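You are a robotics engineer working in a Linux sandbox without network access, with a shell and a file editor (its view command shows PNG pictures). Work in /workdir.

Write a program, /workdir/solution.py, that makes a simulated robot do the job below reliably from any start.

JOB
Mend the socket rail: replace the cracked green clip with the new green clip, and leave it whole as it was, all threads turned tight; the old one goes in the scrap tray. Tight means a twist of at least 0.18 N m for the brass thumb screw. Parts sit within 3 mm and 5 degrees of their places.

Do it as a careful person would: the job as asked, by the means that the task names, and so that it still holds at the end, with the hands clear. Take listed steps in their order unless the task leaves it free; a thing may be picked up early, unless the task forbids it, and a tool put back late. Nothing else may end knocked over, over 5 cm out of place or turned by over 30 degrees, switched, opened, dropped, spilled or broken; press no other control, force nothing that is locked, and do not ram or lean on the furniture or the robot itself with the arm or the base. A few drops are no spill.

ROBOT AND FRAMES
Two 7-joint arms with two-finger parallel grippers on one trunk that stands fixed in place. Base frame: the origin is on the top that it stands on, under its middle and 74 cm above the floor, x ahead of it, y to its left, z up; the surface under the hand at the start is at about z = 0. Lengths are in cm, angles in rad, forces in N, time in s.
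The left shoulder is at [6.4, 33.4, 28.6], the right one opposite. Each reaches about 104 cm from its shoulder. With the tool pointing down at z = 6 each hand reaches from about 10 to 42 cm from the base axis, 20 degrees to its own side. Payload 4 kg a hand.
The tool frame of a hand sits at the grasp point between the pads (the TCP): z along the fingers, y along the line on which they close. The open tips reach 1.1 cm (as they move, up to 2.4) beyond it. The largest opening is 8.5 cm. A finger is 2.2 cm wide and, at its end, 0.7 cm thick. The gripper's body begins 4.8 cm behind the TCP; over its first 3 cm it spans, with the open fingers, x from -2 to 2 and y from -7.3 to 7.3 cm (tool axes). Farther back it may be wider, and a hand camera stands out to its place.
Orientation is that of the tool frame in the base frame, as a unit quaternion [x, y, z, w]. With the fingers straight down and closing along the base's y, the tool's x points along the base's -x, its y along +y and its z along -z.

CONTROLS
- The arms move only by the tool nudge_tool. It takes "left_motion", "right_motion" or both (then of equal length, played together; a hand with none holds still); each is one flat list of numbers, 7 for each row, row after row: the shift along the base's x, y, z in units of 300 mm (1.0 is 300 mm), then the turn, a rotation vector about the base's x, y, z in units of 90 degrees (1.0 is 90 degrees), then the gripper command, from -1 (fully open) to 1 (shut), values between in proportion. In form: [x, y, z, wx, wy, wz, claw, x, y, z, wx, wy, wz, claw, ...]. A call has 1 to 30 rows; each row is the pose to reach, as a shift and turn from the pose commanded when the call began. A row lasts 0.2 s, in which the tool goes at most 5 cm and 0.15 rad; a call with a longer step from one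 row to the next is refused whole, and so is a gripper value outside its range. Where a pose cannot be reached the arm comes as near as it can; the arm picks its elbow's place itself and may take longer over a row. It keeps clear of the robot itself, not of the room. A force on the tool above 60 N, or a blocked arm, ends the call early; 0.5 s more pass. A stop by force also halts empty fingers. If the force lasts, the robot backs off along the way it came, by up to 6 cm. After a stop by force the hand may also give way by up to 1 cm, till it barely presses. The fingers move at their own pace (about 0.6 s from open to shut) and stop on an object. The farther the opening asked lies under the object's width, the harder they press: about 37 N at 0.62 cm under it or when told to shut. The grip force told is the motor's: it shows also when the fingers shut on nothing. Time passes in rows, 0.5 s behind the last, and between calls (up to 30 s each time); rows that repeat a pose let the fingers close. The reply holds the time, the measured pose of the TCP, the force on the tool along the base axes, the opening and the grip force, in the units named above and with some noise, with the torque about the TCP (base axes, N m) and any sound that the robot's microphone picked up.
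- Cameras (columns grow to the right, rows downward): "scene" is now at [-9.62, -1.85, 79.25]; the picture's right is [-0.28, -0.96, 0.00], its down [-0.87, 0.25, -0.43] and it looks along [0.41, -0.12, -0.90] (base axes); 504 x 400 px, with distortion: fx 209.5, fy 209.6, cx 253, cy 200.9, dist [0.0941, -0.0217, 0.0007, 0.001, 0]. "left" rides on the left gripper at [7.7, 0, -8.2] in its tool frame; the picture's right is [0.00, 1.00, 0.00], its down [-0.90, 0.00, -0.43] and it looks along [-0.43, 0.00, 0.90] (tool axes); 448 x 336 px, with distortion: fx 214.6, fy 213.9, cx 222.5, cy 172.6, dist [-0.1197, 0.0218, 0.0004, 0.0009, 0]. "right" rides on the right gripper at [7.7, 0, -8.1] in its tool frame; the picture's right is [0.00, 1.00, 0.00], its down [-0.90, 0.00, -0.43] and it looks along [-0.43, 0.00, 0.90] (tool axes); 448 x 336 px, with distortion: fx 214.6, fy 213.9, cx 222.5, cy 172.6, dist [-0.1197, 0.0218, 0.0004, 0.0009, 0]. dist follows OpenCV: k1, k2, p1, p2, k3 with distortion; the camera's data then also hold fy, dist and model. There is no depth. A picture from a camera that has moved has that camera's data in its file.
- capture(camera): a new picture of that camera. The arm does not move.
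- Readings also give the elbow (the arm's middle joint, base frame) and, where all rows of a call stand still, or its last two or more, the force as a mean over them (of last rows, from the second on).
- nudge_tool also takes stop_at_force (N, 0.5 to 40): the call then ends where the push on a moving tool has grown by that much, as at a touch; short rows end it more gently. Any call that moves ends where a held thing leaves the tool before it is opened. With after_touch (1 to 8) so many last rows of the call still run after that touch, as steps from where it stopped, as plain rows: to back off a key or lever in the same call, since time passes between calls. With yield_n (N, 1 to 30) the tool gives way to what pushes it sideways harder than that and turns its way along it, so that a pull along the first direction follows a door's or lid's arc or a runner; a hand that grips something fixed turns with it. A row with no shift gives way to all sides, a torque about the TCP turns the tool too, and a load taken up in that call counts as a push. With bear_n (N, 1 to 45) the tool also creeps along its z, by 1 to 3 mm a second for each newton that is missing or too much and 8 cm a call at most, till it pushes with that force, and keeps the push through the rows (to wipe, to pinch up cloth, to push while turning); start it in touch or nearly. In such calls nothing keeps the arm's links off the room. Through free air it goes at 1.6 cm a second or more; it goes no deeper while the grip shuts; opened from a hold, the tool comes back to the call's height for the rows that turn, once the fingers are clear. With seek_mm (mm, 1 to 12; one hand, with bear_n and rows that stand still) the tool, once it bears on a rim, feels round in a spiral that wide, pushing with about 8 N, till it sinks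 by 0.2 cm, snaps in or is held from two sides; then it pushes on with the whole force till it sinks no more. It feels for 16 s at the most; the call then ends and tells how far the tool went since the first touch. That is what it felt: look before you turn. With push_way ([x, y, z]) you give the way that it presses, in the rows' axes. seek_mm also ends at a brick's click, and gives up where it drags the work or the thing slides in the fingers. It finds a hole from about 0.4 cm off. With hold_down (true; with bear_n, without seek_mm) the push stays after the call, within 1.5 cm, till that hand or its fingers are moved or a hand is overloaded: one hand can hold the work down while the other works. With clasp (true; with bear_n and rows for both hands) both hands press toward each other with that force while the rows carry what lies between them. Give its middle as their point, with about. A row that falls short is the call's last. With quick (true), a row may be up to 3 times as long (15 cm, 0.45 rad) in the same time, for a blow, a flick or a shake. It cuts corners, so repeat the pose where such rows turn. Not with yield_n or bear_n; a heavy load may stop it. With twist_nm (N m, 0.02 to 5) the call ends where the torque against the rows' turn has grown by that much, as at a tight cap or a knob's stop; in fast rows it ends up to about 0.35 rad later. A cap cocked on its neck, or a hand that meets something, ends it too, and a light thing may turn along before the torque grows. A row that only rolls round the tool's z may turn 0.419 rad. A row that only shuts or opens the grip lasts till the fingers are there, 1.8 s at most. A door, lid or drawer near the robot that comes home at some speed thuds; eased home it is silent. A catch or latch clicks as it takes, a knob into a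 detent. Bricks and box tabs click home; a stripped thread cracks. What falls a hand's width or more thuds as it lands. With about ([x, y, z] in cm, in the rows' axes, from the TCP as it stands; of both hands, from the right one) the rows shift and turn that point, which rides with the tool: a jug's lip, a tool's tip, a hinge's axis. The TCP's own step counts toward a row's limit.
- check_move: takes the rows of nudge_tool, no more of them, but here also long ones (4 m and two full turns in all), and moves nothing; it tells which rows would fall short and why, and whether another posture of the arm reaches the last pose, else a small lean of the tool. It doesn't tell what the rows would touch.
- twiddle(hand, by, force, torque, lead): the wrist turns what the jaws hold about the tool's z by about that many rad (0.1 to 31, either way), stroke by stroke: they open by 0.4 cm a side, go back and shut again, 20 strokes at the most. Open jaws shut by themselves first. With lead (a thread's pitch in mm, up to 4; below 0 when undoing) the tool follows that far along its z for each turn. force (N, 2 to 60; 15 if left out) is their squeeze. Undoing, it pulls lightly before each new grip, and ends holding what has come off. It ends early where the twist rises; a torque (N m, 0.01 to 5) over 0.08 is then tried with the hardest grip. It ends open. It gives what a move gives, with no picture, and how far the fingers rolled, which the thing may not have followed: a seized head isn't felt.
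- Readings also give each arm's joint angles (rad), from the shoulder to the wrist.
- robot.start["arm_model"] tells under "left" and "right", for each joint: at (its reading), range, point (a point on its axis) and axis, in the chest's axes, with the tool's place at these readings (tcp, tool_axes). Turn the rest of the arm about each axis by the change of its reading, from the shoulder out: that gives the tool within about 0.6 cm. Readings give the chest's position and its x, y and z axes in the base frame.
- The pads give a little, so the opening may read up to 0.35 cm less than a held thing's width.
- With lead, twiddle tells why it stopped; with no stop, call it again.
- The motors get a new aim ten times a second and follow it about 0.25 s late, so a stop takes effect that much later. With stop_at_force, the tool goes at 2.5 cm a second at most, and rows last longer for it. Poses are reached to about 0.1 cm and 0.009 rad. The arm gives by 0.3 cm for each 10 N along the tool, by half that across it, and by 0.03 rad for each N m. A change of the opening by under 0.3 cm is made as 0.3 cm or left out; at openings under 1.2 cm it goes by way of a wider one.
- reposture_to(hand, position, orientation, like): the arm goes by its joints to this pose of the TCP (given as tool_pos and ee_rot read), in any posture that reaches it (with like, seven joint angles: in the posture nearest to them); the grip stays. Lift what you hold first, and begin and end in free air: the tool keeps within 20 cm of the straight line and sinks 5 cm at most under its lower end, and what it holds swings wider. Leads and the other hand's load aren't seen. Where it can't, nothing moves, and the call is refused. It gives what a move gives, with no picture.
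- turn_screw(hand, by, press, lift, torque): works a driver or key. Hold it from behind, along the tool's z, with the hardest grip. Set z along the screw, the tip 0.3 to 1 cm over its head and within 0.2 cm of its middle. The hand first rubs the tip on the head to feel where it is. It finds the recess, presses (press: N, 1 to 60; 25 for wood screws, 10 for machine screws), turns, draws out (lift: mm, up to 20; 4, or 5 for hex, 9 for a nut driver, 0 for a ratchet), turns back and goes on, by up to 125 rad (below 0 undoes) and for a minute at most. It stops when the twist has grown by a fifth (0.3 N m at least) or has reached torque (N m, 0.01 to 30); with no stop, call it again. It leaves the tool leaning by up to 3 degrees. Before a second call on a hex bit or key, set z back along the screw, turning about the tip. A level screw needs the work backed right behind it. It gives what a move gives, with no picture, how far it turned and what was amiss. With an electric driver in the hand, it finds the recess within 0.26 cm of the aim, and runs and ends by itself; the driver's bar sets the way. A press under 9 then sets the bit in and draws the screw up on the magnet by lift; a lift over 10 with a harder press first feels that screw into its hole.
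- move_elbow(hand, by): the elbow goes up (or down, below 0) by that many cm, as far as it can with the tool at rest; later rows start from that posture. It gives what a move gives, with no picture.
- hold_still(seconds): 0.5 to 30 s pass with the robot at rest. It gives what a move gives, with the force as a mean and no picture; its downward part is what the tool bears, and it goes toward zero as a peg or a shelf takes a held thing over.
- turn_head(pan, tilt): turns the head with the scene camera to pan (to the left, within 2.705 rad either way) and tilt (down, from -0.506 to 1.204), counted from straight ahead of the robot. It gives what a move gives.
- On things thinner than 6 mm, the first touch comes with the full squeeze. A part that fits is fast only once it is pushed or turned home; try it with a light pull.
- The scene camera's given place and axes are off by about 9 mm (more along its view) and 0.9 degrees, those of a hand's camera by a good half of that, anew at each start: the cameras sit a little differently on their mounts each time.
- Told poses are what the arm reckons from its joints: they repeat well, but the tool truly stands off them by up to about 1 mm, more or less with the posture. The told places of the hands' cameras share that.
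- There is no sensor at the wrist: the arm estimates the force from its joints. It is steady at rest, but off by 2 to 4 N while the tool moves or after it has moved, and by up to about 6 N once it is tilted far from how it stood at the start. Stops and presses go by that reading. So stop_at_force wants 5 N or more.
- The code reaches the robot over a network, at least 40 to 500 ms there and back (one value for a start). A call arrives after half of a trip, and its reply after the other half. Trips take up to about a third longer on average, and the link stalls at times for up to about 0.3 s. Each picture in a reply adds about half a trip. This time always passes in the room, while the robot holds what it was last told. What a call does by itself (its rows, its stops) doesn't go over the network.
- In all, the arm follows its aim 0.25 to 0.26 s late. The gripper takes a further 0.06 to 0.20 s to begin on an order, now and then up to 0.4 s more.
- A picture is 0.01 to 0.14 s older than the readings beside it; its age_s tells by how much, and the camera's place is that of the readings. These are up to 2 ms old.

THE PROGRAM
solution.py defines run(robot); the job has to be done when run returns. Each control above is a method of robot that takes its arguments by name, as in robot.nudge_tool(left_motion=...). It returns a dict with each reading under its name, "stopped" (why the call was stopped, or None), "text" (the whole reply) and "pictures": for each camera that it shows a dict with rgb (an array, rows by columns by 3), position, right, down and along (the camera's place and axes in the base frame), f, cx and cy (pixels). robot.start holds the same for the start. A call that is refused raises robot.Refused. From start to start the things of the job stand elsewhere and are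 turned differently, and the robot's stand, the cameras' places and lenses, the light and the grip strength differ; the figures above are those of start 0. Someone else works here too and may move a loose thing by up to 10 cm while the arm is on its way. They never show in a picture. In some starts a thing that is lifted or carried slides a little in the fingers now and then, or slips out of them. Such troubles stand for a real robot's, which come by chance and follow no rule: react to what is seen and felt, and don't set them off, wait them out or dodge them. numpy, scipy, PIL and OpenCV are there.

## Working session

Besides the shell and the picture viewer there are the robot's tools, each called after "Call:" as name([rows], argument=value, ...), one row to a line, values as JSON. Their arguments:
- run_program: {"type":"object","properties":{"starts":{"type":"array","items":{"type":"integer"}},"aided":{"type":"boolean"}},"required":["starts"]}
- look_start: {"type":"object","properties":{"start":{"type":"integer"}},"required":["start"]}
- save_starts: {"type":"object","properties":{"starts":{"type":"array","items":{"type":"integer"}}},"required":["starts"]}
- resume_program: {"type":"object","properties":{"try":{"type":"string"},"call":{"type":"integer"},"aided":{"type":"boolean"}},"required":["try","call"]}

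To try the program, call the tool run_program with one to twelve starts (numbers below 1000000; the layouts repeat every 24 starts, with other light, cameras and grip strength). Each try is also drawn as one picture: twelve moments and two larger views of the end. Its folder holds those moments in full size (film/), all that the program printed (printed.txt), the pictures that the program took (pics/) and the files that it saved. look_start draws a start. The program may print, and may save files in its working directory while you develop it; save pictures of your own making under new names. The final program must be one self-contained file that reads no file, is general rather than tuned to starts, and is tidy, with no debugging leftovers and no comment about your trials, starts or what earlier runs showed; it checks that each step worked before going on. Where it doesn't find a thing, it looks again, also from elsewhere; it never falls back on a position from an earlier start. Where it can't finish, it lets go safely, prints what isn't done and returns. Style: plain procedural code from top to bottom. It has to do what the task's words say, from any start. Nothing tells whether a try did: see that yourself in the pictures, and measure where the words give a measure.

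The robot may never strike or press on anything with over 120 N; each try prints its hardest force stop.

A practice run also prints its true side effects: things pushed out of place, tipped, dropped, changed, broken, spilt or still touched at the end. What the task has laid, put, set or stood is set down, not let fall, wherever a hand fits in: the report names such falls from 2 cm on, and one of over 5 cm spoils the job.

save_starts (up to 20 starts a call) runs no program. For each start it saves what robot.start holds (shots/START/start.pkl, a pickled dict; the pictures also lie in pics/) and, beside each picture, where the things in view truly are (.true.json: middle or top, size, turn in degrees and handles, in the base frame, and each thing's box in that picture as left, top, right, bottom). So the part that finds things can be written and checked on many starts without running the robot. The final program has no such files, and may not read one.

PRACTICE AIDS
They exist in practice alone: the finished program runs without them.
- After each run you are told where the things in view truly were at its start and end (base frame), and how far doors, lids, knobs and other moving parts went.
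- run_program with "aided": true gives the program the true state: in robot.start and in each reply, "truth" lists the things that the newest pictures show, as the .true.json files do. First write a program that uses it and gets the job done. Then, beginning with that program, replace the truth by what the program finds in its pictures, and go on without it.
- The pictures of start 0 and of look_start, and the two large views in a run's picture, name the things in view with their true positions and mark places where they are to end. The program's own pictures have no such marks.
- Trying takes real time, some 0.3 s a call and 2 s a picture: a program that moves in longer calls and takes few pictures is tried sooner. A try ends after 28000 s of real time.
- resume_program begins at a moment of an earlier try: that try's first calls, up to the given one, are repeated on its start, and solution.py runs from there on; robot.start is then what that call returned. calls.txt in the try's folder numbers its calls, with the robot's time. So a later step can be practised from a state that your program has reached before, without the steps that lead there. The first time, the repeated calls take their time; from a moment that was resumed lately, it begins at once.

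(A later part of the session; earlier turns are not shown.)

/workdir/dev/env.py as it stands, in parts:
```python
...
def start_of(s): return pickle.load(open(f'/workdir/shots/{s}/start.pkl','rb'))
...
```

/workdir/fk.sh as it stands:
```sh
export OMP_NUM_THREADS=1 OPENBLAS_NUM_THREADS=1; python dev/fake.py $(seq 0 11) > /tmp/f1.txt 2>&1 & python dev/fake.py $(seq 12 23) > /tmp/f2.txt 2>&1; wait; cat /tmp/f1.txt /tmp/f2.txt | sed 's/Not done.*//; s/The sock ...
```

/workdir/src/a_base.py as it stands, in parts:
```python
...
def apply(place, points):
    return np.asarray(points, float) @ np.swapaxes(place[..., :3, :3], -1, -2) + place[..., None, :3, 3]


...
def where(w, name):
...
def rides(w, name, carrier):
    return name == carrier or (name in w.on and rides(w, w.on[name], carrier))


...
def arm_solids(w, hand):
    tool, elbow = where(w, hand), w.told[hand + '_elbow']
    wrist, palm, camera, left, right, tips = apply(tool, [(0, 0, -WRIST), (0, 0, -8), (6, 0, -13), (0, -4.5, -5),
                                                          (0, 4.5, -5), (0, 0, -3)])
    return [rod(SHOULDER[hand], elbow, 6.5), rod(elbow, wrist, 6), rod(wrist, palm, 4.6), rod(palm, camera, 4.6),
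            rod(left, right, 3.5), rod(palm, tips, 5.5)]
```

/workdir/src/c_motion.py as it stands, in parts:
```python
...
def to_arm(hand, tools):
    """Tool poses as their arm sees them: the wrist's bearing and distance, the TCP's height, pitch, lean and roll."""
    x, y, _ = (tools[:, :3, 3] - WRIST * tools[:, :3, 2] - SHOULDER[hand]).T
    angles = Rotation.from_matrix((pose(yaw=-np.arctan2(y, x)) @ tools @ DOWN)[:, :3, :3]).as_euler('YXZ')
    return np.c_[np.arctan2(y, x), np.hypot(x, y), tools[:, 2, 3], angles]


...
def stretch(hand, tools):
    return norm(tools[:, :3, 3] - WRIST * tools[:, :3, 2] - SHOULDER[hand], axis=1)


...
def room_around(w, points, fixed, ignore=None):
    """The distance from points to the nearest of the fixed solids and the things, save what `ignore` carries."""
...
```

View /workdir/pics/a.png

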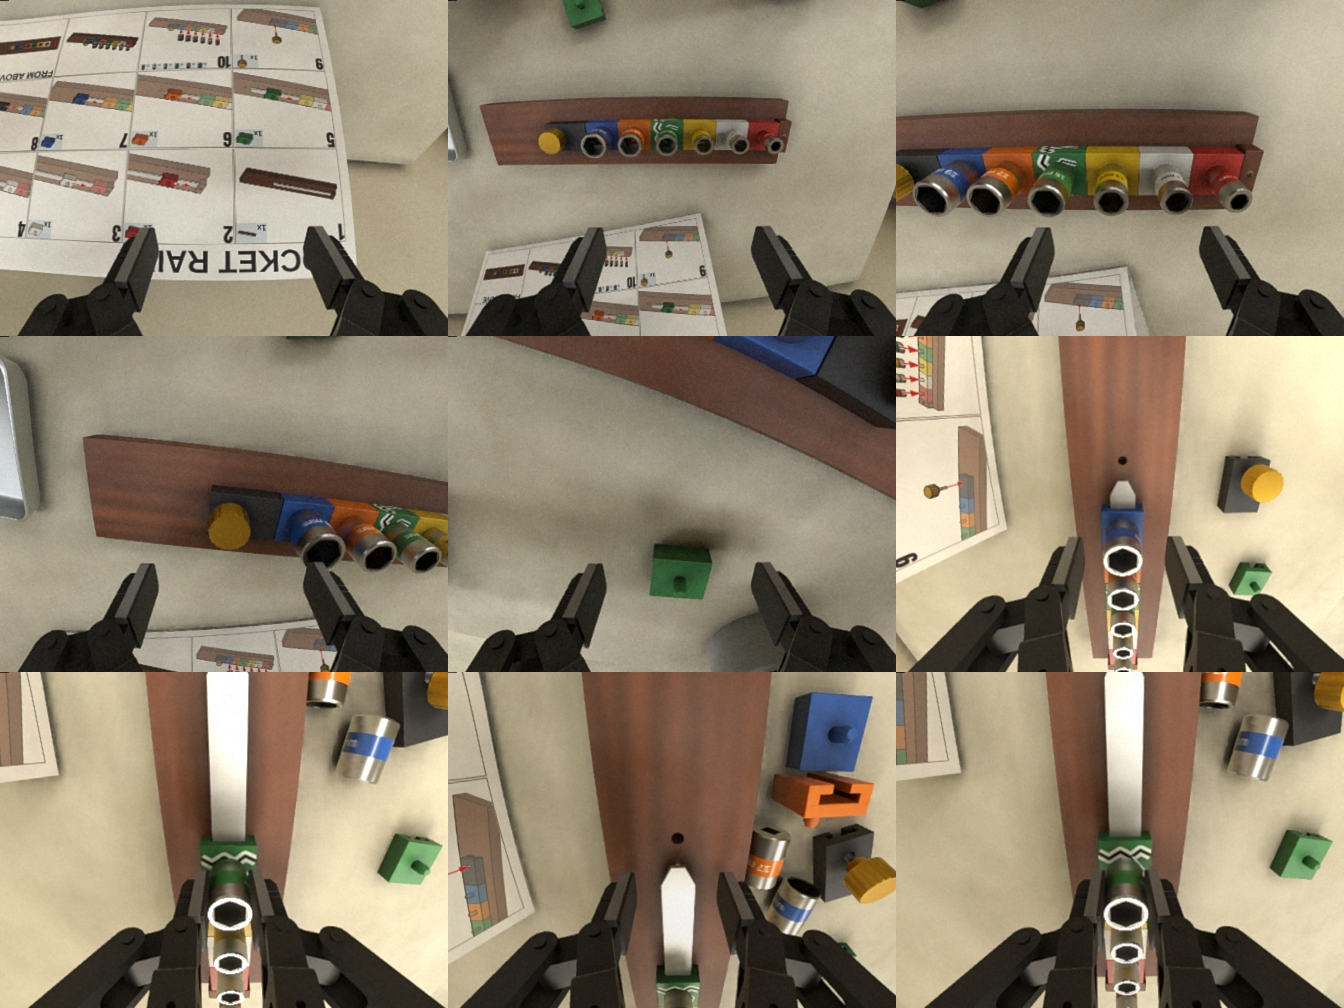

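```bash
cd /workdir && bash fk.sh; cat dev/v1.py; cat dev/top.py
```

```text
0 	    sto:L0/0 (z4>15,9) blu:L0/0 ora:L0/0 cra:L0/0 NOROUTE-approach new:L180/0 (z1>-6,-15) gre:L-135/0 (z6>-6,-15) cra:L0/34 (z4>35,11) new:L0/0 (z5>10,0) new:L0/0 ora:L0/0 blu:L0/0 sto:L0/0 (z4>13,0) scr:L0/0 sim 356 cpu 3
1 	    sto:R0/0 (z4>18,9) blu:R0/0 ora:R0/0 cra:R0/0 new:L0/0 (z5>6,9) gre:L0/11 (z6>6,9) cra:R0/0 (z9>33,-7) new:R0/0 (z5>10,-0) new:R0/0 ora:R0/0 blu:R0/0 sto:R0/0 (z4>13,-0) scr:R0/0 sim 343 cpu 1
2 	    sto:R0/0 (z4>18,-9) blu:R0/0 ora:R0/0 cra:R180/17 new:L0/0 (z1>0,-9) gre:L0/11 (z6>-0,-9) cra:R0/0 (z9>31,-8) new:L0/9 (z5>10,-0) new:L0/17 ora:L0/17 blu:R0/0 sto:R0/0 (z4>13,-0) scr:R0/0 sim 375 cpu 1
3 	    sto:L0/0 (z4>18,-9) blu:L0/0 ora:L0/0 cra:L0/0 new:L180/0 (z2>3,-9) gre:L180/0 (z6>3,-9) cra:R180/0 (z4>24,-20) new:R180/0 (z5>10,0) new:R180/17 ora:R-180/9 blu:R-180/9 sto:R180/0 (z4>13,0) scr:R180/0 sim 338 cpu 1
4 	    sto:L0/0 (z4>12,-9) blu:L0/0 ora:L0/0 cra:L0/0 new:L0/0 (z5>6,9) gre:L0/0 (z6>6,9) cra:R-180/17 (z9>46,-4) new:L0/0 (z5>10,0) new:L0/0 ora:L0/0 blu:L0/0 sto:L0/0 (z4>13,0) scr:L0/0 sim 361 cpu 2
5 Stopped because the right hand finds no way to a resting place. 	    NOROUTE-<genexpr> NOROUTE-<genexpr> NOROUTE-<genexpr> NOROUTE-<genexpr> NOROUTE-<genexpr> NOROUTE-<genexpr> NOROUTE-<genexpr> NOROUTE-<genexpr> sim 11 cpu 12
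6 	    sto:R0/0 (z4>18,9) blu:R0/0 ora:R180/17 cra:L0/9 new:L0/0 (z9>6,9) gre:L0/11 (z6>6,9) cra:R0/0 (z9>34,-5) new:R0/0 (z5>10,-0) new:L0/9 ora:L0/17 blu:L0/26 sto:L0/17 (z4>13,0) scr:R30/0 sim 382 cpu 2
7 Stopped because the right hand finds no way to a resting place. 	    NOROUTE-<genexpr> NOROUTE-<genexpr> NOROUTE-<genexpr> NOROUTE-<genexpr> NOROUTE-<genexpr> NOROUTE-<genexpr> NOROUTE-<genexpr> NOROUTE-<genexpr> sim 3 cpu 10
8 Stopped because the new clip is nowhere to be seen. 	    NOROUTE-<genexpr> NOROUTE-<genexpr> NOROUTE-<genexpr> NOROUTE-<genexpr> sim 116 cpu 6
9 	    sto:L0/0 (z4>9,-9) blu:L0/0 ora:L0/0 cra:L0/0 new:L180/0 (z1>0,-9) gre:L135/0 (z6>0,-9) cra:R180/0 (z9>31,-9) new:L180/0 (z5>10,0) new:L180/0 ora:L180/0 blu:L180/0 sto:L180/0 (z4>13,0) scr:L180/0 sim 338 cpu 1
10 	    sto:R0/0 (z4>18,9) blu:R0/0 ora:R0/0 cra:L0/9 new:L0/9 (z21>6,9) gre:L0/11 (z6>6,9) cra:R0/0 (z5>29,-15) new:R0/0 (z5>10,0) new:R180/9 ora:R180/0 blu:R180/0 sto:R180/0 (z4>13,-0) scr:R120/0 sim 362 cpu 2
11 	    sto:R0/0 (z4>18,9) blu:R0/0 ora:R0/0 cra:R0/0 new:L-90/17 (z2>6,-9) gre:L-135/0 (z6>6,-9) cra:R0/0 (z9>32,-1) new:L0/0 (z5>10,-0) new:L0/0 ora:L0/9 blu:L0/9 sto:L0/9 (z4>13,-0) scr:L0/0 sim 353 cpu 1
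12 Stopped because the right hand finds no way to a resting place. 	    NOROUTE-<genexpr> NOROUTE-<genexpr> NOROUTE-<genexpr> NOROUTE-<genexpr> NOROUTE-<genexpr> NOROUTE-<genexpr> NOROUTE-<genexpr> NOROUTE-<genexpr> sim 3 cpu 10
13 	    sto:R180/0 (z4>15,-9) blu:R180/0 ora:R180/0 cra:R180/9 new:R180/17 (z1>6,-9) gre:R180/0 (z6>6,-9) cra:R180/0 (z9>29,-8) new:R180/0 (z5>10,-0) new:R180/9 ora:R180/0 blu:R180/0 sto:R180/0 (z4>13,-0) scr:R180/0 sim 329 cpu 1
14 Stopped because the right hand finds no way to a resting place. 	    NOROUTE-<genexpr> NOROUTE-<genexpr> NOROUTE-<genexpr> NOROUTE-<genexpr> NOROUTE-<genexpr> NOROUTE-<genexpr> NOROUTE-<genexpr> NOROUTE-<genexpr> sim 9 cpu 12
15 	    sto:L0/0 (z4>18,9) blu:L0/0 ora:L0/0 cra:R180/0 new:R180/0 (z1>6,-9) gre:R180/0 (z6>6,-9) cra:L0/0 (z9>30,-4) new:L180/0 (z5>10,-0) new:L180/9 ora:L180/0 blu:L180/0 sto:L180/0 (z4>13,0) scr:L120/0 sim 360 cpu 1
16 Stopped because no way. 	    sto:L0/0 (z4>30,9) blu:L0/0 ora:L0/0 cra:L0/0 new:L180/0 (z1>0,-9) gre:L135/0 (z6>-0,-9) cra:R180/0 (z9>29,-8) new:R180/17 NOROUTE-set_down sim 220 cpu 2
17 	    sto:R0/0 (z4>18,-9) blu:R0/0 ora:L0/9 cra:L0/0 new:L0/0 (z1>6,9) gre:L0/0 (z6>6,9) cra:R0/0 (z5>27,-23) new:R0/0 (z5>10,0) new:L0/0 ora:L0/9 blu:L0/17 sto:R0/0 (z4>13,0) scr:R0/0 sim 363 cpu 1
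18 Stopped because the right hand finds no way to a resting place. 	    NOROUTE-<genexpr> NOROUTE-<genexpr> NOROUTE-<genexpr> NOROUTE-<genexpr> NOROUTE-<genexpr> NOROUTE-<genexpr> NOROUTE-<genexpr> NOROUTE-<genexpr> sim 10 cpu 11
19 Traceback (most recent call last):	  File "/workdir/dev/fake.py", line 45, in <module>
    LOG=[];r=Fake(s%24);t=time.time();print(s,end=' ');run(r);print('   ',*LOG,'sim',round(r.t),'cpu',round(time.time()-t),flush=True)	                                                       ~~~^^^
  File "/workdir/src/e_job.py", line 165, in run	    step(w)
    ~~~~^^^	  File "/workdir/src/e_job.py", line 83, in undo_screw
    hand, grasp, width, _ = approach(w, 'screw', lambda: [on_rail(w, HOLE + 3)])	    ^^^^^^^^^^^^^^^^^^^^^
TypeError: cannot unpack non-iterable NoneType object	
exec(open('dev/env.py').read())
ims=[];out=[]
for s in range(24):
    d=start_of(s);w=world(d);T=truth_of(s);t=time.time()
    v=new_view(w,'scene',d['pictures']['scene']);items=[];msg=[]
    for n in ('board','leaflet','tray','new'):
        p=spot(w,v,n,pose(30,0,0,-np.pi/2) if n=='board' else where(w,'board'),65 if n=='board' else 50)
        if p is None: msg.append(n+' none');continue
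        p,sup=fit(w,v,n,p,1.0);note(w,n,p);items.append(apply(p,outline(v,n,p)[:,0]));msg.append(f'{n} {sup:.2f}')
        if n=='board':
            b=T['socket rail board'];msg.append(str((p[:2,3]-b['centre'][:2]).round(1))+str(round(np.degrees(yaw_of(p))-b['yaw'],1)))
            note(w,'cracked',p@pose(-4.67,0,2.2),'board');note(w,'green socket',p@pose(-4.67,0,3.8),'cracked')
        if n=='leaflet':msg.append(str(xyz(p@pose(y=8.5))))
    print(s,*msg,round(time.time()-t,1));ims.append(draw(v,items,.75,hidden(world(d),v,'x')));out.append({n:where(w,n) for n in w.on})
sheet(ims[:20],5);pickle.dump(out,open('dev/coarse.pkl','wb'))
import sys;sys.path.insert(0,'dev')
from lib import *
from PIL import Image
sc=2.2
def top(p,z=0):
    X,Y=np.meshgrid(np.arange(95,-55,-1/sc),np.arange(100,-100,-1/sc),indexing='ij')
    P=np.c_[X.ravel(),Y.ravel(),np.full(X.size,z)];px=project(p,P).astype(np.float32)
    Q=(P-p['position'])@axes_of(p).T;px[np.hypot(Q[:,0],Q[:,1])>1.7*Q[:,2]]=-1
    return cv2.remap(p['rgb'],px[:,0].reshape(X.shape),px[:,1].reshape(X.shape),1)
ims=[]
for s in range(24):
    d=pickle.load(open(f'shots/{s}/start.pkl','rb'));im=top(d['pictures']['scene'])
    f=lambda q:(int((100-q[1])*sc),int((95-q[0])*sc))
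    for q in ([6,33],[6,-33],[0,0]):cv2.circle(im,f(q),int(4.6*sc),(255,0,0),1)
    for h in('left','right'):cv2.circle(im,f(d[h+'_tool_pos']),5,(0,0,255),2)
    cv2.putText(im,str(s),(3,20),0,.7,(255,0,255),2);ims.append(im)
for k in range(2):
    Image.fromarray(np.vstack([np.hstack(ims[k*12+i*4:k*12+i*4+4]) for i in range(3)])).save(f'pics/top{k}.png')
```

View /workdir/pics/sheet0.png

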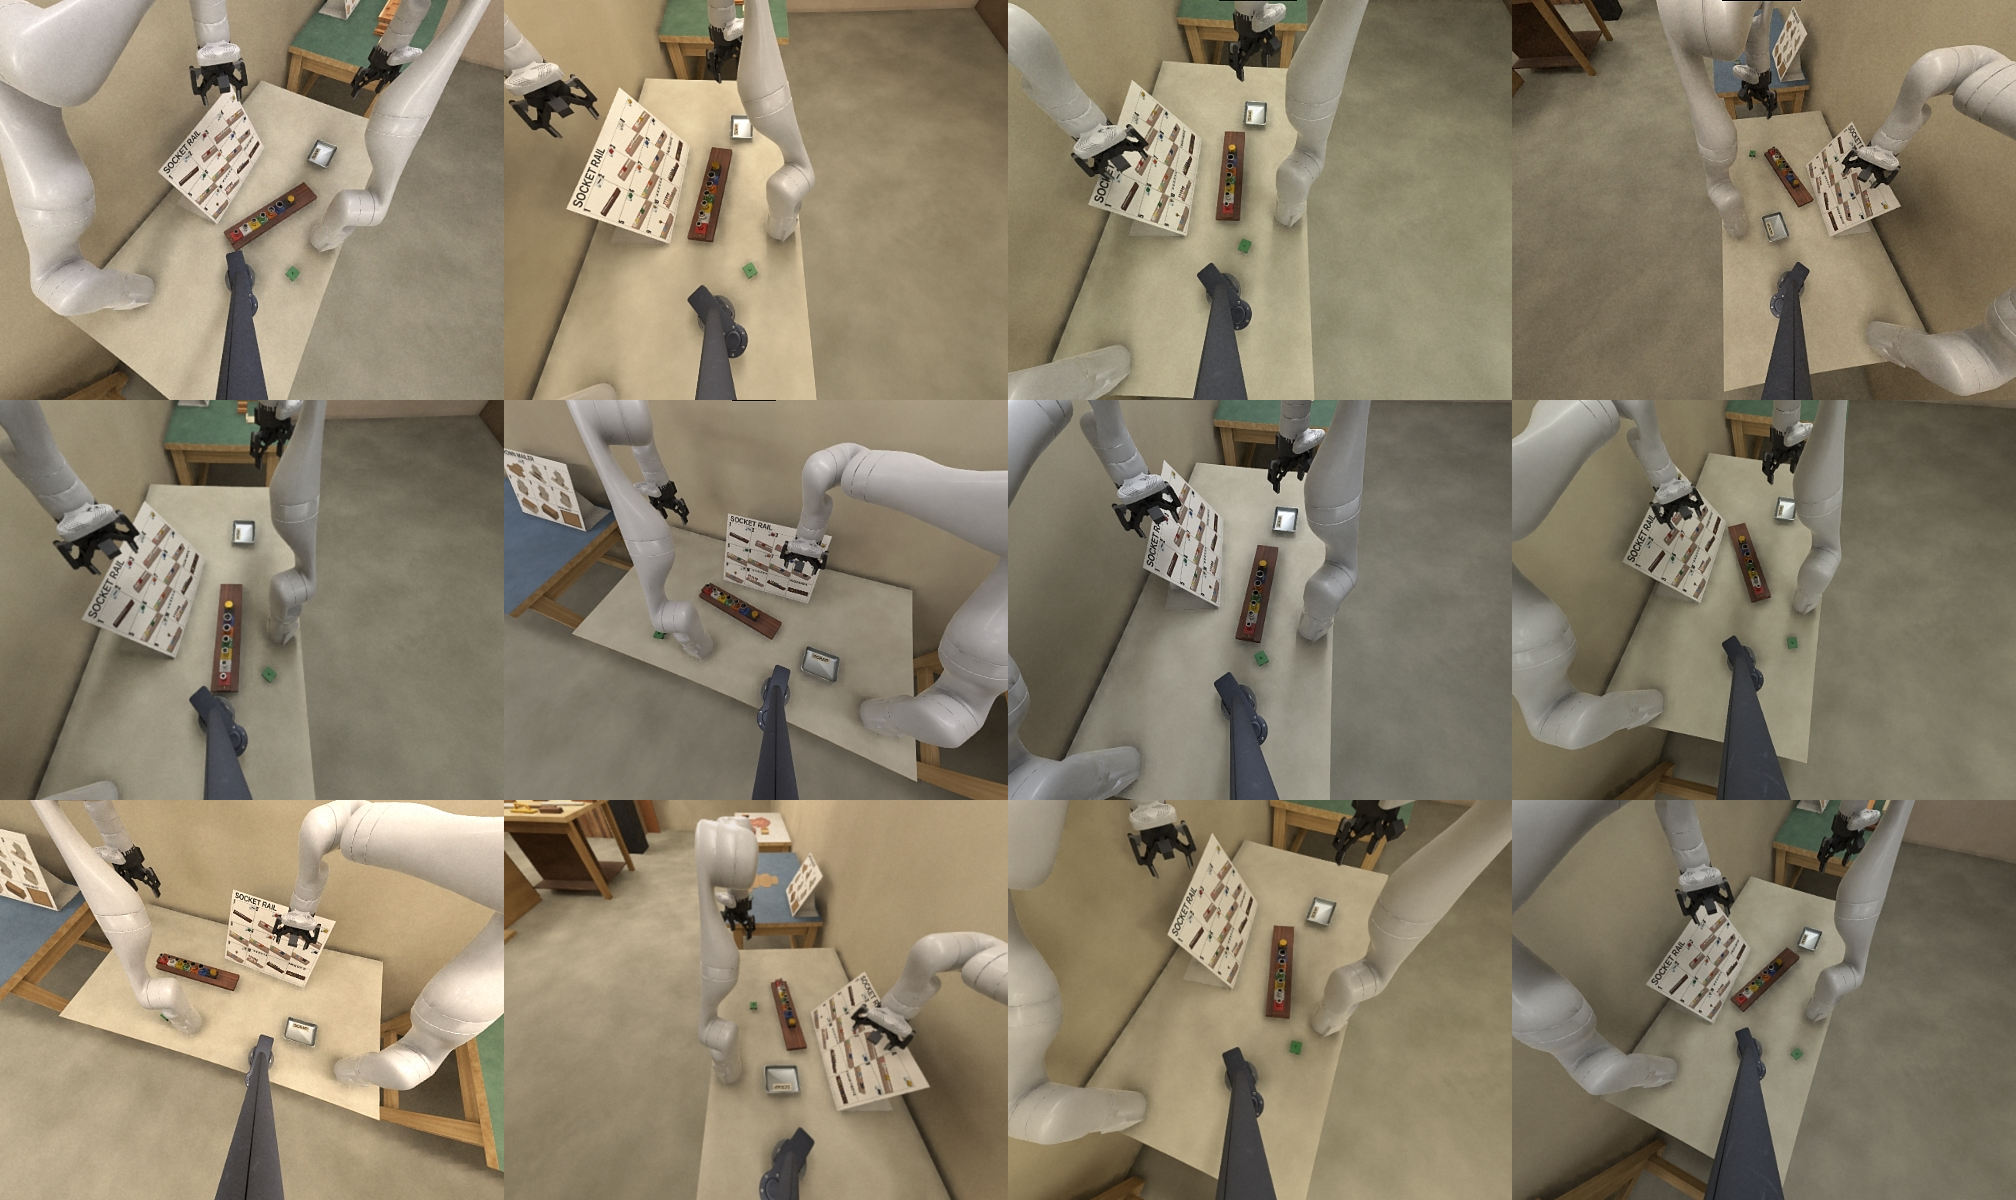

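View /workdir/pics/sheet1.png

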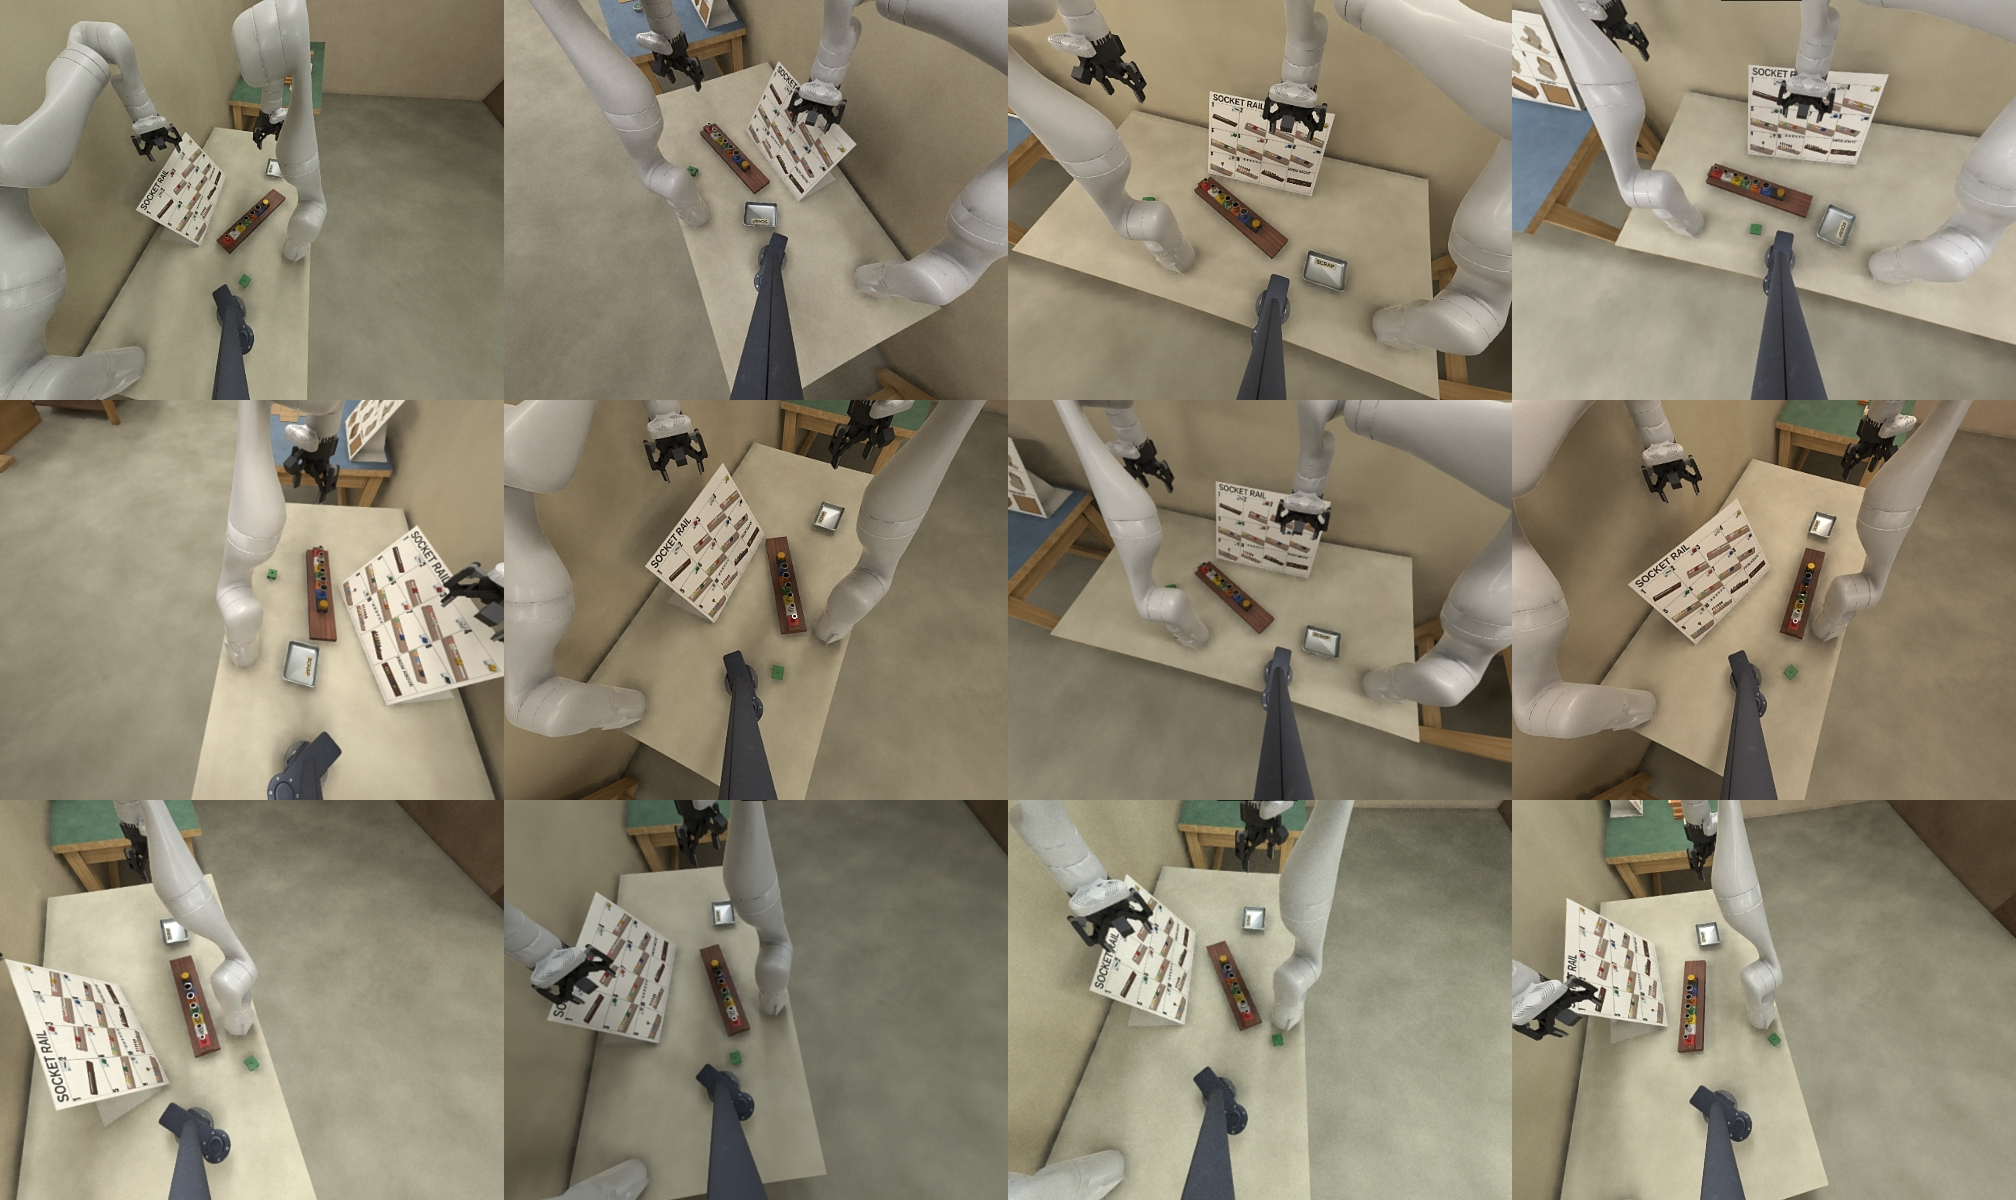

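```bash
cd /workdir && cat > dev/why.py <<'E'
def why(w,hand,tool,balls,ignore=None,alone=False):
    tools=tool[None];shoulder,span=SHOULDER[hand],stretch(hand,tools)
    v=to_arm(hand,tools);bearing,radius,_,_,lean,roll=v.T
    wrist=tools[:,:3,3]-WRIST*tools[:,:3,2]
    rise=np.arctan2(wrist[:,2]-shoulder[2],radius)+np.arccos(np.clip((UPPER_ARM**2+span**2-FOREARM**2)/(2*UPPER_ARM*span),-1,1))
    elbow=shoulder+UPPER_ARM*np.c_[np.cos(rise)*np.cos(bearing),np.cos(rise)*np.sin(bearing),np.sin(rise)]
    along=np.linspace(0,1,6)[:,None]
    P=np.r_[apply(tool,balls[:,:3]),wrist+along*(elbow-wrist),elbow+along[1:4]*(shoulder-elbow)];R=np.r_[balls[:,3],[6]*9]
    E=SimpleNamespace(on={},at={});out={}
    for n,s in (('trunk',TRUNK),('head',[HEAD]),('other',[] if alone else arm_solids(w,OTHER[hand]))):out[n]=room_around(E,P,s)-R
    for n in w.on:
        if not rides(w,n,ignore or hand):out[n]=room_around(SimpleNamespace(on={n:'table'},at={n:where(w,n)}),P,[])-R
    out['floor']=P[:,2]-R;out['wall']=(w.wall_offsets-P[:,:2]@w.wall_normals.T).min(1)-R
    o=sorted((round(float(r.min()),2),n,int(r.argmin())) for n,r in out.items())[:3]
    return f'arm {v[0].round(2)} span {span[0]:.1f} bend {float(((wrist-elbow)*tool[:3,2]).sum()/FOREARM):.2f} {o}'
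E
cat > /tmp/d1.py <<'E'
__name__='x'
exec(open('/workdir/dev/fake.py').read());exec(open('/workdir/dev/why.py').read())
_r2=route
def route(w,h,a,b,balls):
    r=_r2(w,h,a,b,balls)
    if r is None:
        print('\n ',h,'from',why(w,h,a,balls),'\n   to',why(w,h,b,balls));raise RuntimeError('x')
    return r
src=open('/workdir/dev/fake.py').read();exec('if 1:'+src.split("'__main__':")[1])
E
python /tmp/d1.py 5 7 12 14 18 8 16 0 | grep -v Stopped
```

```text
5 
  right from arm [ 1.23 61.67 22.    0.    0.    2.43] span 66.3 bend 0.14 [(3.83, 'trunk', 32), (6.66, 'other', 8), (13.25, 'blue socket', 9)] 
   to arm [-1.35 33.   34.   -0.   -0.    0.  ] span 49.1 bend 0.18 [(3.04, 'wall', 17), (3.83, 'trunk', 32), (25.75, 'head', 29)]
    NOROUTE-travel sim 11 cpu 1
7 
  right from arm [-0.33 38.28 34.    0.    0.   -2.81] span 52.8 bend 0.16 [(3.83, 'trunk', 32), (20.48, 'other', 6), (28.79, 'blue socket', 0)] 
   to arm [-1.5 33.  34.   0.  -0.  -0. ] span 49.1 bend 0.18 [(3.83, 'trunk', 32), (25.62, 'head', 29), (30.69, 'other', 32)]
    NOROUTE-travel sim 3 cpu 1
12 
  right from arm [-0.31 39.47 34.   -0.    0.   -2.83] span 53.7 bend 0.16 [(3.83, 'trunk', 32), (25.47, 'other', 6), (29.26, 'screw', 0)] 
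   to arm [-1.5 33.  34.   0.  -0.  -0. ] span 49.1 bend 0.18 [(3.83, 'trunk', 32), (25.62, 'head', 29), (32.61, 'floor', 0)]
    NOROUTE-travel sim 3 cpu 1
14 
  right from arm [ 1.21 56.72 22.    0.    0.    2.46] span 61.7 bend 0.27 [(3.83, 'trunk', 32), (9.97, 'other', 8), (13.34, 'blue socket', 9)] 
   to arm [-1.2 33.  34.  -0.  -0.   0. ] span 49.1 bend 0.18 [(1.58, 'wall', 17), (3.83, 'trunk', 32), (25.83, 'head', 29)]
    NOROUTE-travel sim 9 cpu 1
18 
  right from arm [ 1.24 61.03 22.   -0.    0.    2.42] span 65.7 bend 0.16 [(3.83, 'trunk', 32), (6.43, 'other', 8), (13.38, 'blue socket', 9)] 
   to arm [-1.35 33.   34.   -0.   -0.    0.  ] span 49.1 bend 0.18 [(1.98, 'wall', 17), (3.83, 'trunk', 32), (25.75, 'head', 29)]
    NOROUTE-travel sim 10 cpu 1
8 
  right from arm [ 0.96 63.08 19.55 -0.23  0.45  1.08] span 65.6 bend 0.43 [(3.83, 'trunk', 32), (8.55, 'leaflet', 6), (11.9, 'screw', 10)] 
   to arm [-1.5 26.  34.   0.  -0.  -0. ] span 44.7 bend 0.17 [(3.83, 'trunk', 32), (4.34, 'wall', 17), (19.62, 'head', 29)]
    NOROUTE-travel sim 11 cpu 1
16 
  right from arm [ 1.23 70.16  3.38 -0.28 -0.12 -0.4 ] span 70.3 bend 0.53 [(0.25, 'floor', 74), (1.36, 'board', 2), (3.83, 'trunk', 104)] 
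   to arm [ 1.16 57.92  5.58 -0.28 -0.1  -0.33] span 58.3 bend 0.81 [(-0.17, 'orange socket', 5), (0.25, 'board', 74), (0.33, 'hole', 62)]
    sto:L0/0 (z4>30,9) blu:L0/0 ora:L0/0 cra:L0/0 new:L180/0 (z1>0,-9) gre:L135/0 (z6>-0,-9) cra:R180/0 (z9>29,-8) new:R180/17 NOROUTE-travel sim 220 cpu 2
0 
  left from arm [-1.3  62.11 10.73 -0.   -0.    0.04] span 63.5 bend 0.40 [(1.56, 'green socket', 1), (2.59, 'orange socket', 0), (3.83, 'trunk', 32)] 
   to arm [-1.75 51.59  8.53 -0.    0.    0.68] span 52.7 bend 0.66 [(1.86, 'trunk', 17), (2.69, 'other', 17), (3.93, 'new', 0)]
    sto:L0/0 (z4>15,9) blu:L0/0 ora:L0/0 cra:L0/0 NOROUTE-travel sim 151 cpu 2
```

```bash
cd /workdir && python - <<'E'
exec(open('dev/env.py').read())
d=start_of(19)
m=d['arm_model']['right']
print(m.keys() if isinstance(m,dict) else type(m))
for k,v in m.items():
    if isinstance(v,list) and isinstance(v[0],dict):
        for j in v: print(j)
    else: print(k,v)
print([k for k in d])
E
cat dev/lib.py | sed -n 1,200p; grep -n -i "reach" runs/*/printed.txt | head -20 | cut -c1-260
```

```text
dict_keys(['at', 'range', 'point', 'axis', 'slides', 'tcp', 'tool_axes'])
at [-0.24103, 0.31311, 0.47613, 1.5338, -0.14539, 1.33099, -2.40943]
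range [[-3.05433, 3.05433], [-2.19911, 2.19911], [-3.05433, 3.05433], [0.03491, 2.53073], [-3.05433, 3.05433], [-2.04204, 2.04204], [-3.05433, 3.05433]]
point [[6.0, -33.0, -12.83], [5.87, -33.52, 0.0], [12.01, -35.69, 20.02], [18.71, -36.75, 39.94], [34.17, -49.8, 34.89], [41.83, -56.66, 32.36], [41.83, -56.65, 15.62]]
axis [[0.0, 0.0, 1.0], [0.2388, 0.9711, 0.0], [-0.299, 0.0735, -0.9514], [0.6356, 0.759, -0.1411], [-0.7223, 0.6492, 0.2383], [0.6684, 0.7438, -0.0005], [0.0009, -0.0002, 1.0]]
slides [False, False, False, False, False, False, False]
tcp [41.82, -56.64, 1.41]
tool_axes [[-1.0, -0.0002, 0.0009], [-0.0002, 1.0, 0.0002], [-0.0009, 0.0002, -1.0]]
['stopped', 'text', 't', 'left_tool_pos', 'left_ee_rot', 'left_ft_force', 'left_wrist_torque', 'left_gripper_width', 'left_grip_force', 'left_joint angles', 'left_elbow', 'right_tool_pos', 'right_ee_rot', 'right_ft_force', 'right_wrist_torque', 'right_gripper_width', 'right_grip_force', 'right_joint angles', 'right_elbow', 'chest position', 'chest axes', 'head pan, tilt', 'pictures', 'arm_model']
import numpy as np, cv2, pickle, os
from scipy.spatial.transform import Rotation as Rot

def K_of(p):
    return np.array([[p['f'],0,p['cx']],[0,p.get('fy',p['f']),p['cy']],[0,0,1.]]), np.array(p.get('dist',np.zeros(5)),float)
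def axes_of(p):
    return np.array([p['right'],p['down'],p['along']],float)
def project(p,P):
    K,d=K_of(p); Q=(np.atleast_2d(P)-np.array(p['position']))@axes_of(p).T
    return cv2.projectPoints(Q.reshape(-1,1,3),np.zeros(3),np.zeros(3),K,d)[0].reshape(-1,2)
def rays(p,px):
    K,d=K_of(p); n=cv2.undistortPointsIter(np.array(px,float).reshape(-1,1,2),K,d,None,None,(3,50,1e-9)).reshape(-1,2)
    return np.c_[n,np.ones(len(n))]@axes_of(p)
def on_plane(p,px,z):
    r=rays(p,px); o=np.array(p['position']); return o+r*((z-o[2])/r[:,2])[:,None]
def down(yaw):
    # tool x along base direction yaw
    c,s=np.cos(yaw),np.sin(yaw)
    x=np.array([c,s,0]);z=np.array([0,0,-1.]);return np.c_[x,np.cross(z,x),z]
class Arm:
    def __init__(s,robot,hand):
        s.r=robot;s.h=hand;s.last=robot.start;s.sync();s.g=1-2*min(8.5,s.last[hand+'_gripper_width'])/8.5
        if s.last[hand+'_grip_force']>5: s.g=1
    def sync(s):
        s.p=np.array(s.last[s.h+'_tool_pos'],float);s.R=Rot.from_quat(s.last[s.h+'_ee_rot']).as_matrix()
    def pos(s): return np.array(s.last[s.h+'_tool_pos'],float)
    def rot(s): return Rot.from_quat(s.last[s.h+'_ee_rot']).as_matrix()
    def f(s): return np.array(s.last[s.h+'_ft_force'],float)
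    def rows(s,p,R,g,step=4.5,astep=0.14):
        d=p-s.p;w=Rot.from_matrix(R@s.R.T).as_rotvec()
        n=int(max(1,np.ceil(np.linalg.norm(d)/step),np.ceil(np.linalg.norm(w)/astep)))
        return d,w,n
    def go(s,p=None,R=None,w=None,step=4.5,astep=0.14,hold=0,**kw):
        p=s.p.copy() if p is None else np.array(p,float);R=s.R.copy() if R is None else R
        if w is not None: s.g=float(np.clip(1-2*w/8.5,-1,1))
        while True:
            d,v,n=s.rows(p,R,s.g,step,astep)
            m=min(n,30-hold)
            rows=[]
            for k in list(range(1,m+1))+([m]*hold if m==n else []):
                rows+=list(d*k/n/30)+list(v*k/n/(np.pi/2))+[s.g]
            s.last=s.r.nudge_tool(**{s.h+'_motion':[float(x) for x in rows]},**kw)
            if s.last['stopped'] or 'out of reach' in s.last['text'] or 'bear_n' in kw or 'yield_n' in kw:
                s.sync();return s.last
            s.p=s.p+d*m/n;s.R=Rot.from_rotvec(v*m/n).as_matrix()@s.R
            if m==n:return s.last
    def check(s,p,R):
        d=np.array(p)-s.p;v=Rot.from_matrix(R@s.R.T).as_rotvec()
        return s.r.check_move(**{s.h+'_motion':[float(x) for x in list(d/30)+list(v/(np.pi/2))+[s.g]]})
    def say(s,tag):
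        l=s.last;h=s.h
        print(tag,'t',l['t'],'p',l[h+'_tool_pos'],'f',l[h+'_ft_force'],'tq',l[h+'_wrist_torque'],'w',l[h+'_gripper_width'],'gf',l[h+'_grip_force'],'stop',l['stopped'], extra(l))
    def shot(s,name):
        r=s.r.capture(camera=s.h);p=dict(r['pictures'][s.h]);p['truth']=r.get('truth');p['tcp']=r.get(s.h+'_tool_pos');p['q']=r.get(s.h+'_ee_rot');p['w']=r.get(s.h+'_gripper_width')
        pickle.dump(p,open(name+'.pkl','wb'));return r
def extra(l):
    return [x for x in l['text'].split('\n') if not x.startswith(('left_','right_','t:','chest','head','truth','left joints allow','right joints allow'))]
def look_pose(cam,target,up):
    # tool pose such that the camera stands at cam and looks at target
    a=np.array(target,float)-cam;a/=np.linalg.norm(a);d=-np.array(up,float);d-=a*(d@a);d/=np.linalg.norm(d);r=np.cross(d,a)
    C=np.c_[r,d,a];Ct=np.c_[[0,1,0],[-0.9023,0,-0.4312],[-0.4312,0,0.9023]]
    R=C@np.linalg.inv(Ct);R=Rot.from_matrix(R).as_matrix();return cam-R@np.array([7.7,0,-8.15]),R
def things(r):
    t=r['truth']
    if isinstance(t,dict): t=t.get('things',t)
    return {x['name']:x for x in t}

Z=np.array([0,0,1.])
def frame(T):
    b=T['socket rail board'];S={'red clip':-16.1,'white clip':-12.3,'yellow clip':-8.5,'cracked green clip':-4.67,'orange clip':-0.87,'blue clip':2.95,'end stop':7.4,'brass thumb screw':8.5,'socket rail board':0}
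    a=np.radians(b['yaw']);u=np.array([np.cos(a),np.sin(a)]);c=np.array(b['centre'][:2])
    P=[(s,T[n]['centre'][:2]) for n,s in S.items() if n in T and np.linalg.norm(c+u*s-T[n]['centre'][:2])<0.25]
    A=np.array([[1,s] for s,_ in P]);X=np.linalg.lstsq(A,np.array([p for _,p in P]),rcond=None)[0]
    a=np.arctan2(X[1,1],X[1,0]);u=np.array([np.cos(a),np.sin(a),0]);v=np.array([-u[1],u[0],0])
    return np.r_[X[0],0],a,u,v
def tell(r,c,u,v,names=None):
    for n,t in things(r).items():
        if names and not any(k in n for k in names):continue
        p=np.array(t['centre'])-c;print('   ',n,round(p@u,2),round(p@v,2),'z',t['foot_top_z'],'yaw',t['yaw'],'tilt',t['tilt'])
def ik(hand,p,R):
    sg=1 if hand=='left' else -1
    w=np.array(p)-R[:,2]*30.95-[6,33*sg,28.57];r=np.hypot(w[0],w[1]);d=np.linalg.norm(w);az=np.arctan2(w[1],w[0])
    q4=np.arccos(np.clip((d*d-42.08**2-31.43**2)/(2*42.08*31.43),-1,1));q2=np.arctan2(r,w[2])-np.arctan2(31.43*np.sin(q4),42.08+31.43*np.cos(q4))
    F=Rot.from_euler('ZY',[az,q2+q4]).as_matrix();M=F.T@R@np.diag([-1,-1,1])
    q5=np.arctan(M[1,2]/M[0,2]);N=Rot.from_euler('Z',-q5).as_matrix()@M;q6=np.arctan2(N[0,2],N[2,2]);q7=np.arctan2(N[1,0],N[1,1])
    return [float(x) for x in (-sg*az,q2,0,q4,sg*q5,q6,sg*q7)]
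def repo(A,p,R):
    q=ik(A.h,p,R);t=A.last['t']
    try:
        A.last=A.r.reposture_to(hand=A.h,position=[float(x) for x in p],orientation=[float(x) for x in Rot.from_matrix(R).as_quat()],like=q)
    except A.r.Refused as e:
        print('refused',e);return False
    A.p=np.array(p,float);A.R=R;print('repo',np.round(q,2),A.last[A.h+'_joint angles'],'dt',round(A.last['t']-t,1),np.round(A.pos()-p,2));return True
runs/004_start15/printed.txt:4:[45.5259852   9.62629195 27.08828203] every row is in reach
runs/004_start15/printed.txt:6:[47.1459852  -8.37370805 27.08828203] left hand would fall short: row 1 (row 1: joint 6, 7 at its end (1 is at the shoulder); short by 5.6 cm and 0.0 rad; another posture of the arm reaches the last pose)
runs/004_start15/printed.txt:7:card t 13.7 p [46.63, -2.75, 27.1] f [2.0, 1.7, -0.3] tq [-0.33, 0.36, -0.07] w 8.51 gf 0.2 stop None ['left hand out of reach, approached as far as the arm can: row 4 (row 4: joint 6, 7 at its end (1 is at the shoulder); short b
runs/004_start15/printed.txt:8:[41.9759852  -8.37370805 16.08828203] every row is in reach
runs/004_start15/printed.txt:10:[40.3559852   9.62629195 16.08828203] every row is in reach
runs/004_start15/printed.txt:17:rail t 31.9 p [23.6, 4.13, 9.02] f [0.6, 0.4, -1.8] tq [-0.14, 0.1, 0.21] w 8.51 gf 0.0 stop None ["left hand out of reach, approached as far as the arm can: row 2 (row 2: the arm would meet the robot's body; short by 0.5 cm and
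runs/004_start15/printed.txt:20:every row is in reach
runs/004_start15/printed.txt:21:every row is in reach
runs/004_start15/printed.txt:22:every row is in reach
runs/005_start9/printed.txt:5:over t 10.6 p [38.26, 27.51, 11.98] f [-0.5, -0.1, 1.0] tq [-0.01, -0.2, 0.05] w 3.95 gf 0.1 stop None ['left hand out of reach, approached as far as the arm can: row 4 (row 4: joint 6, 7 at its end (1 is at the shoulder); short b
runs/006_start9/printed.txt:55:down1 t 270.3 p [29.37, 29.9, 6.49] f [0.4, 0.9, -0.3] tq [-0.09, 0.13, 0.11] w 3.41 gf 36.1 stop None ['left hand out of reach, approached as far as the arm can: row 1 (row 1: joint 4, 7 at its end (1 is at the shoulder); short 
runs/006_start9/printed.txt:84:down2 t 290.9 p [29.2, 29.88, 6.52] f [-1.4, -1.2, -1.8] tq [0.19, -0.27, -0.19] w 3.41 gf 30.3 stop None ['left hand out of reach, approached as far as the arm can: row 1 (row 1: joint 4, 7 at its end (1 is at the shoulder); sho
runs/008_start16/printed.txt:8:elbow 21.9 [0.012, 0.141, -0.162, 2.093, 0.028, 0.906, 1.47] [0.16 0.14 0.   2.09 0.   0.91 1.5 ] ['left hand out of reach, approached as far as the arm can: row 1']
runs/008_start16/printed.txt:16:{'stopped': None, 'text': 'left hand would fall short: row 1 (row 1: joint 4 at its end (1 is at the shoulder); short by 8.4 cm and 0.0 rad; no clear posture reaches the last pose from here; it does with the tool turned by [-0.3
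runs/008_start3/printed.txt:8:elbow 22.6 [0.031, 0.271, -0.295, 1.932, 0.098, 0.951, 1.396] [0.27 0.25 0.   1.94 0.   0.95 1.5 ] ['left hand out of reach, approached as far as the arm can: row 1']
runs/008_start3/printed.txt:16:{'stopped': None, 'text': 'left hand would fall short: row 1 (row 1: joint 4 at its end (1 is at the shoulder); short by 3.9 cm and 0.0 rad; no clear posture reaches the last pose from here; it does with the tool turned by [-0.12
runs/008_start9/printed.txt:8:elbow 22.5 [-0.031, 0.195, -0.232, 2.028, 0.056, 0.922, 1.44] [0.17 0.19 0.   2.03 0.   0.92 1.5 ] ['left hand out of reach, approached as far as the arm can: row 1']
runs/008_start9/printed.txt:16:{'stopped': None, 'text': 'left hand would fall short: row 1 (row 1: joint 4 at its end (1 is at the shoulder); short by 6.6 cm and 0.0 rad; no clear posture reaches the last pose from here; it does with the tool turned by [0.052
```

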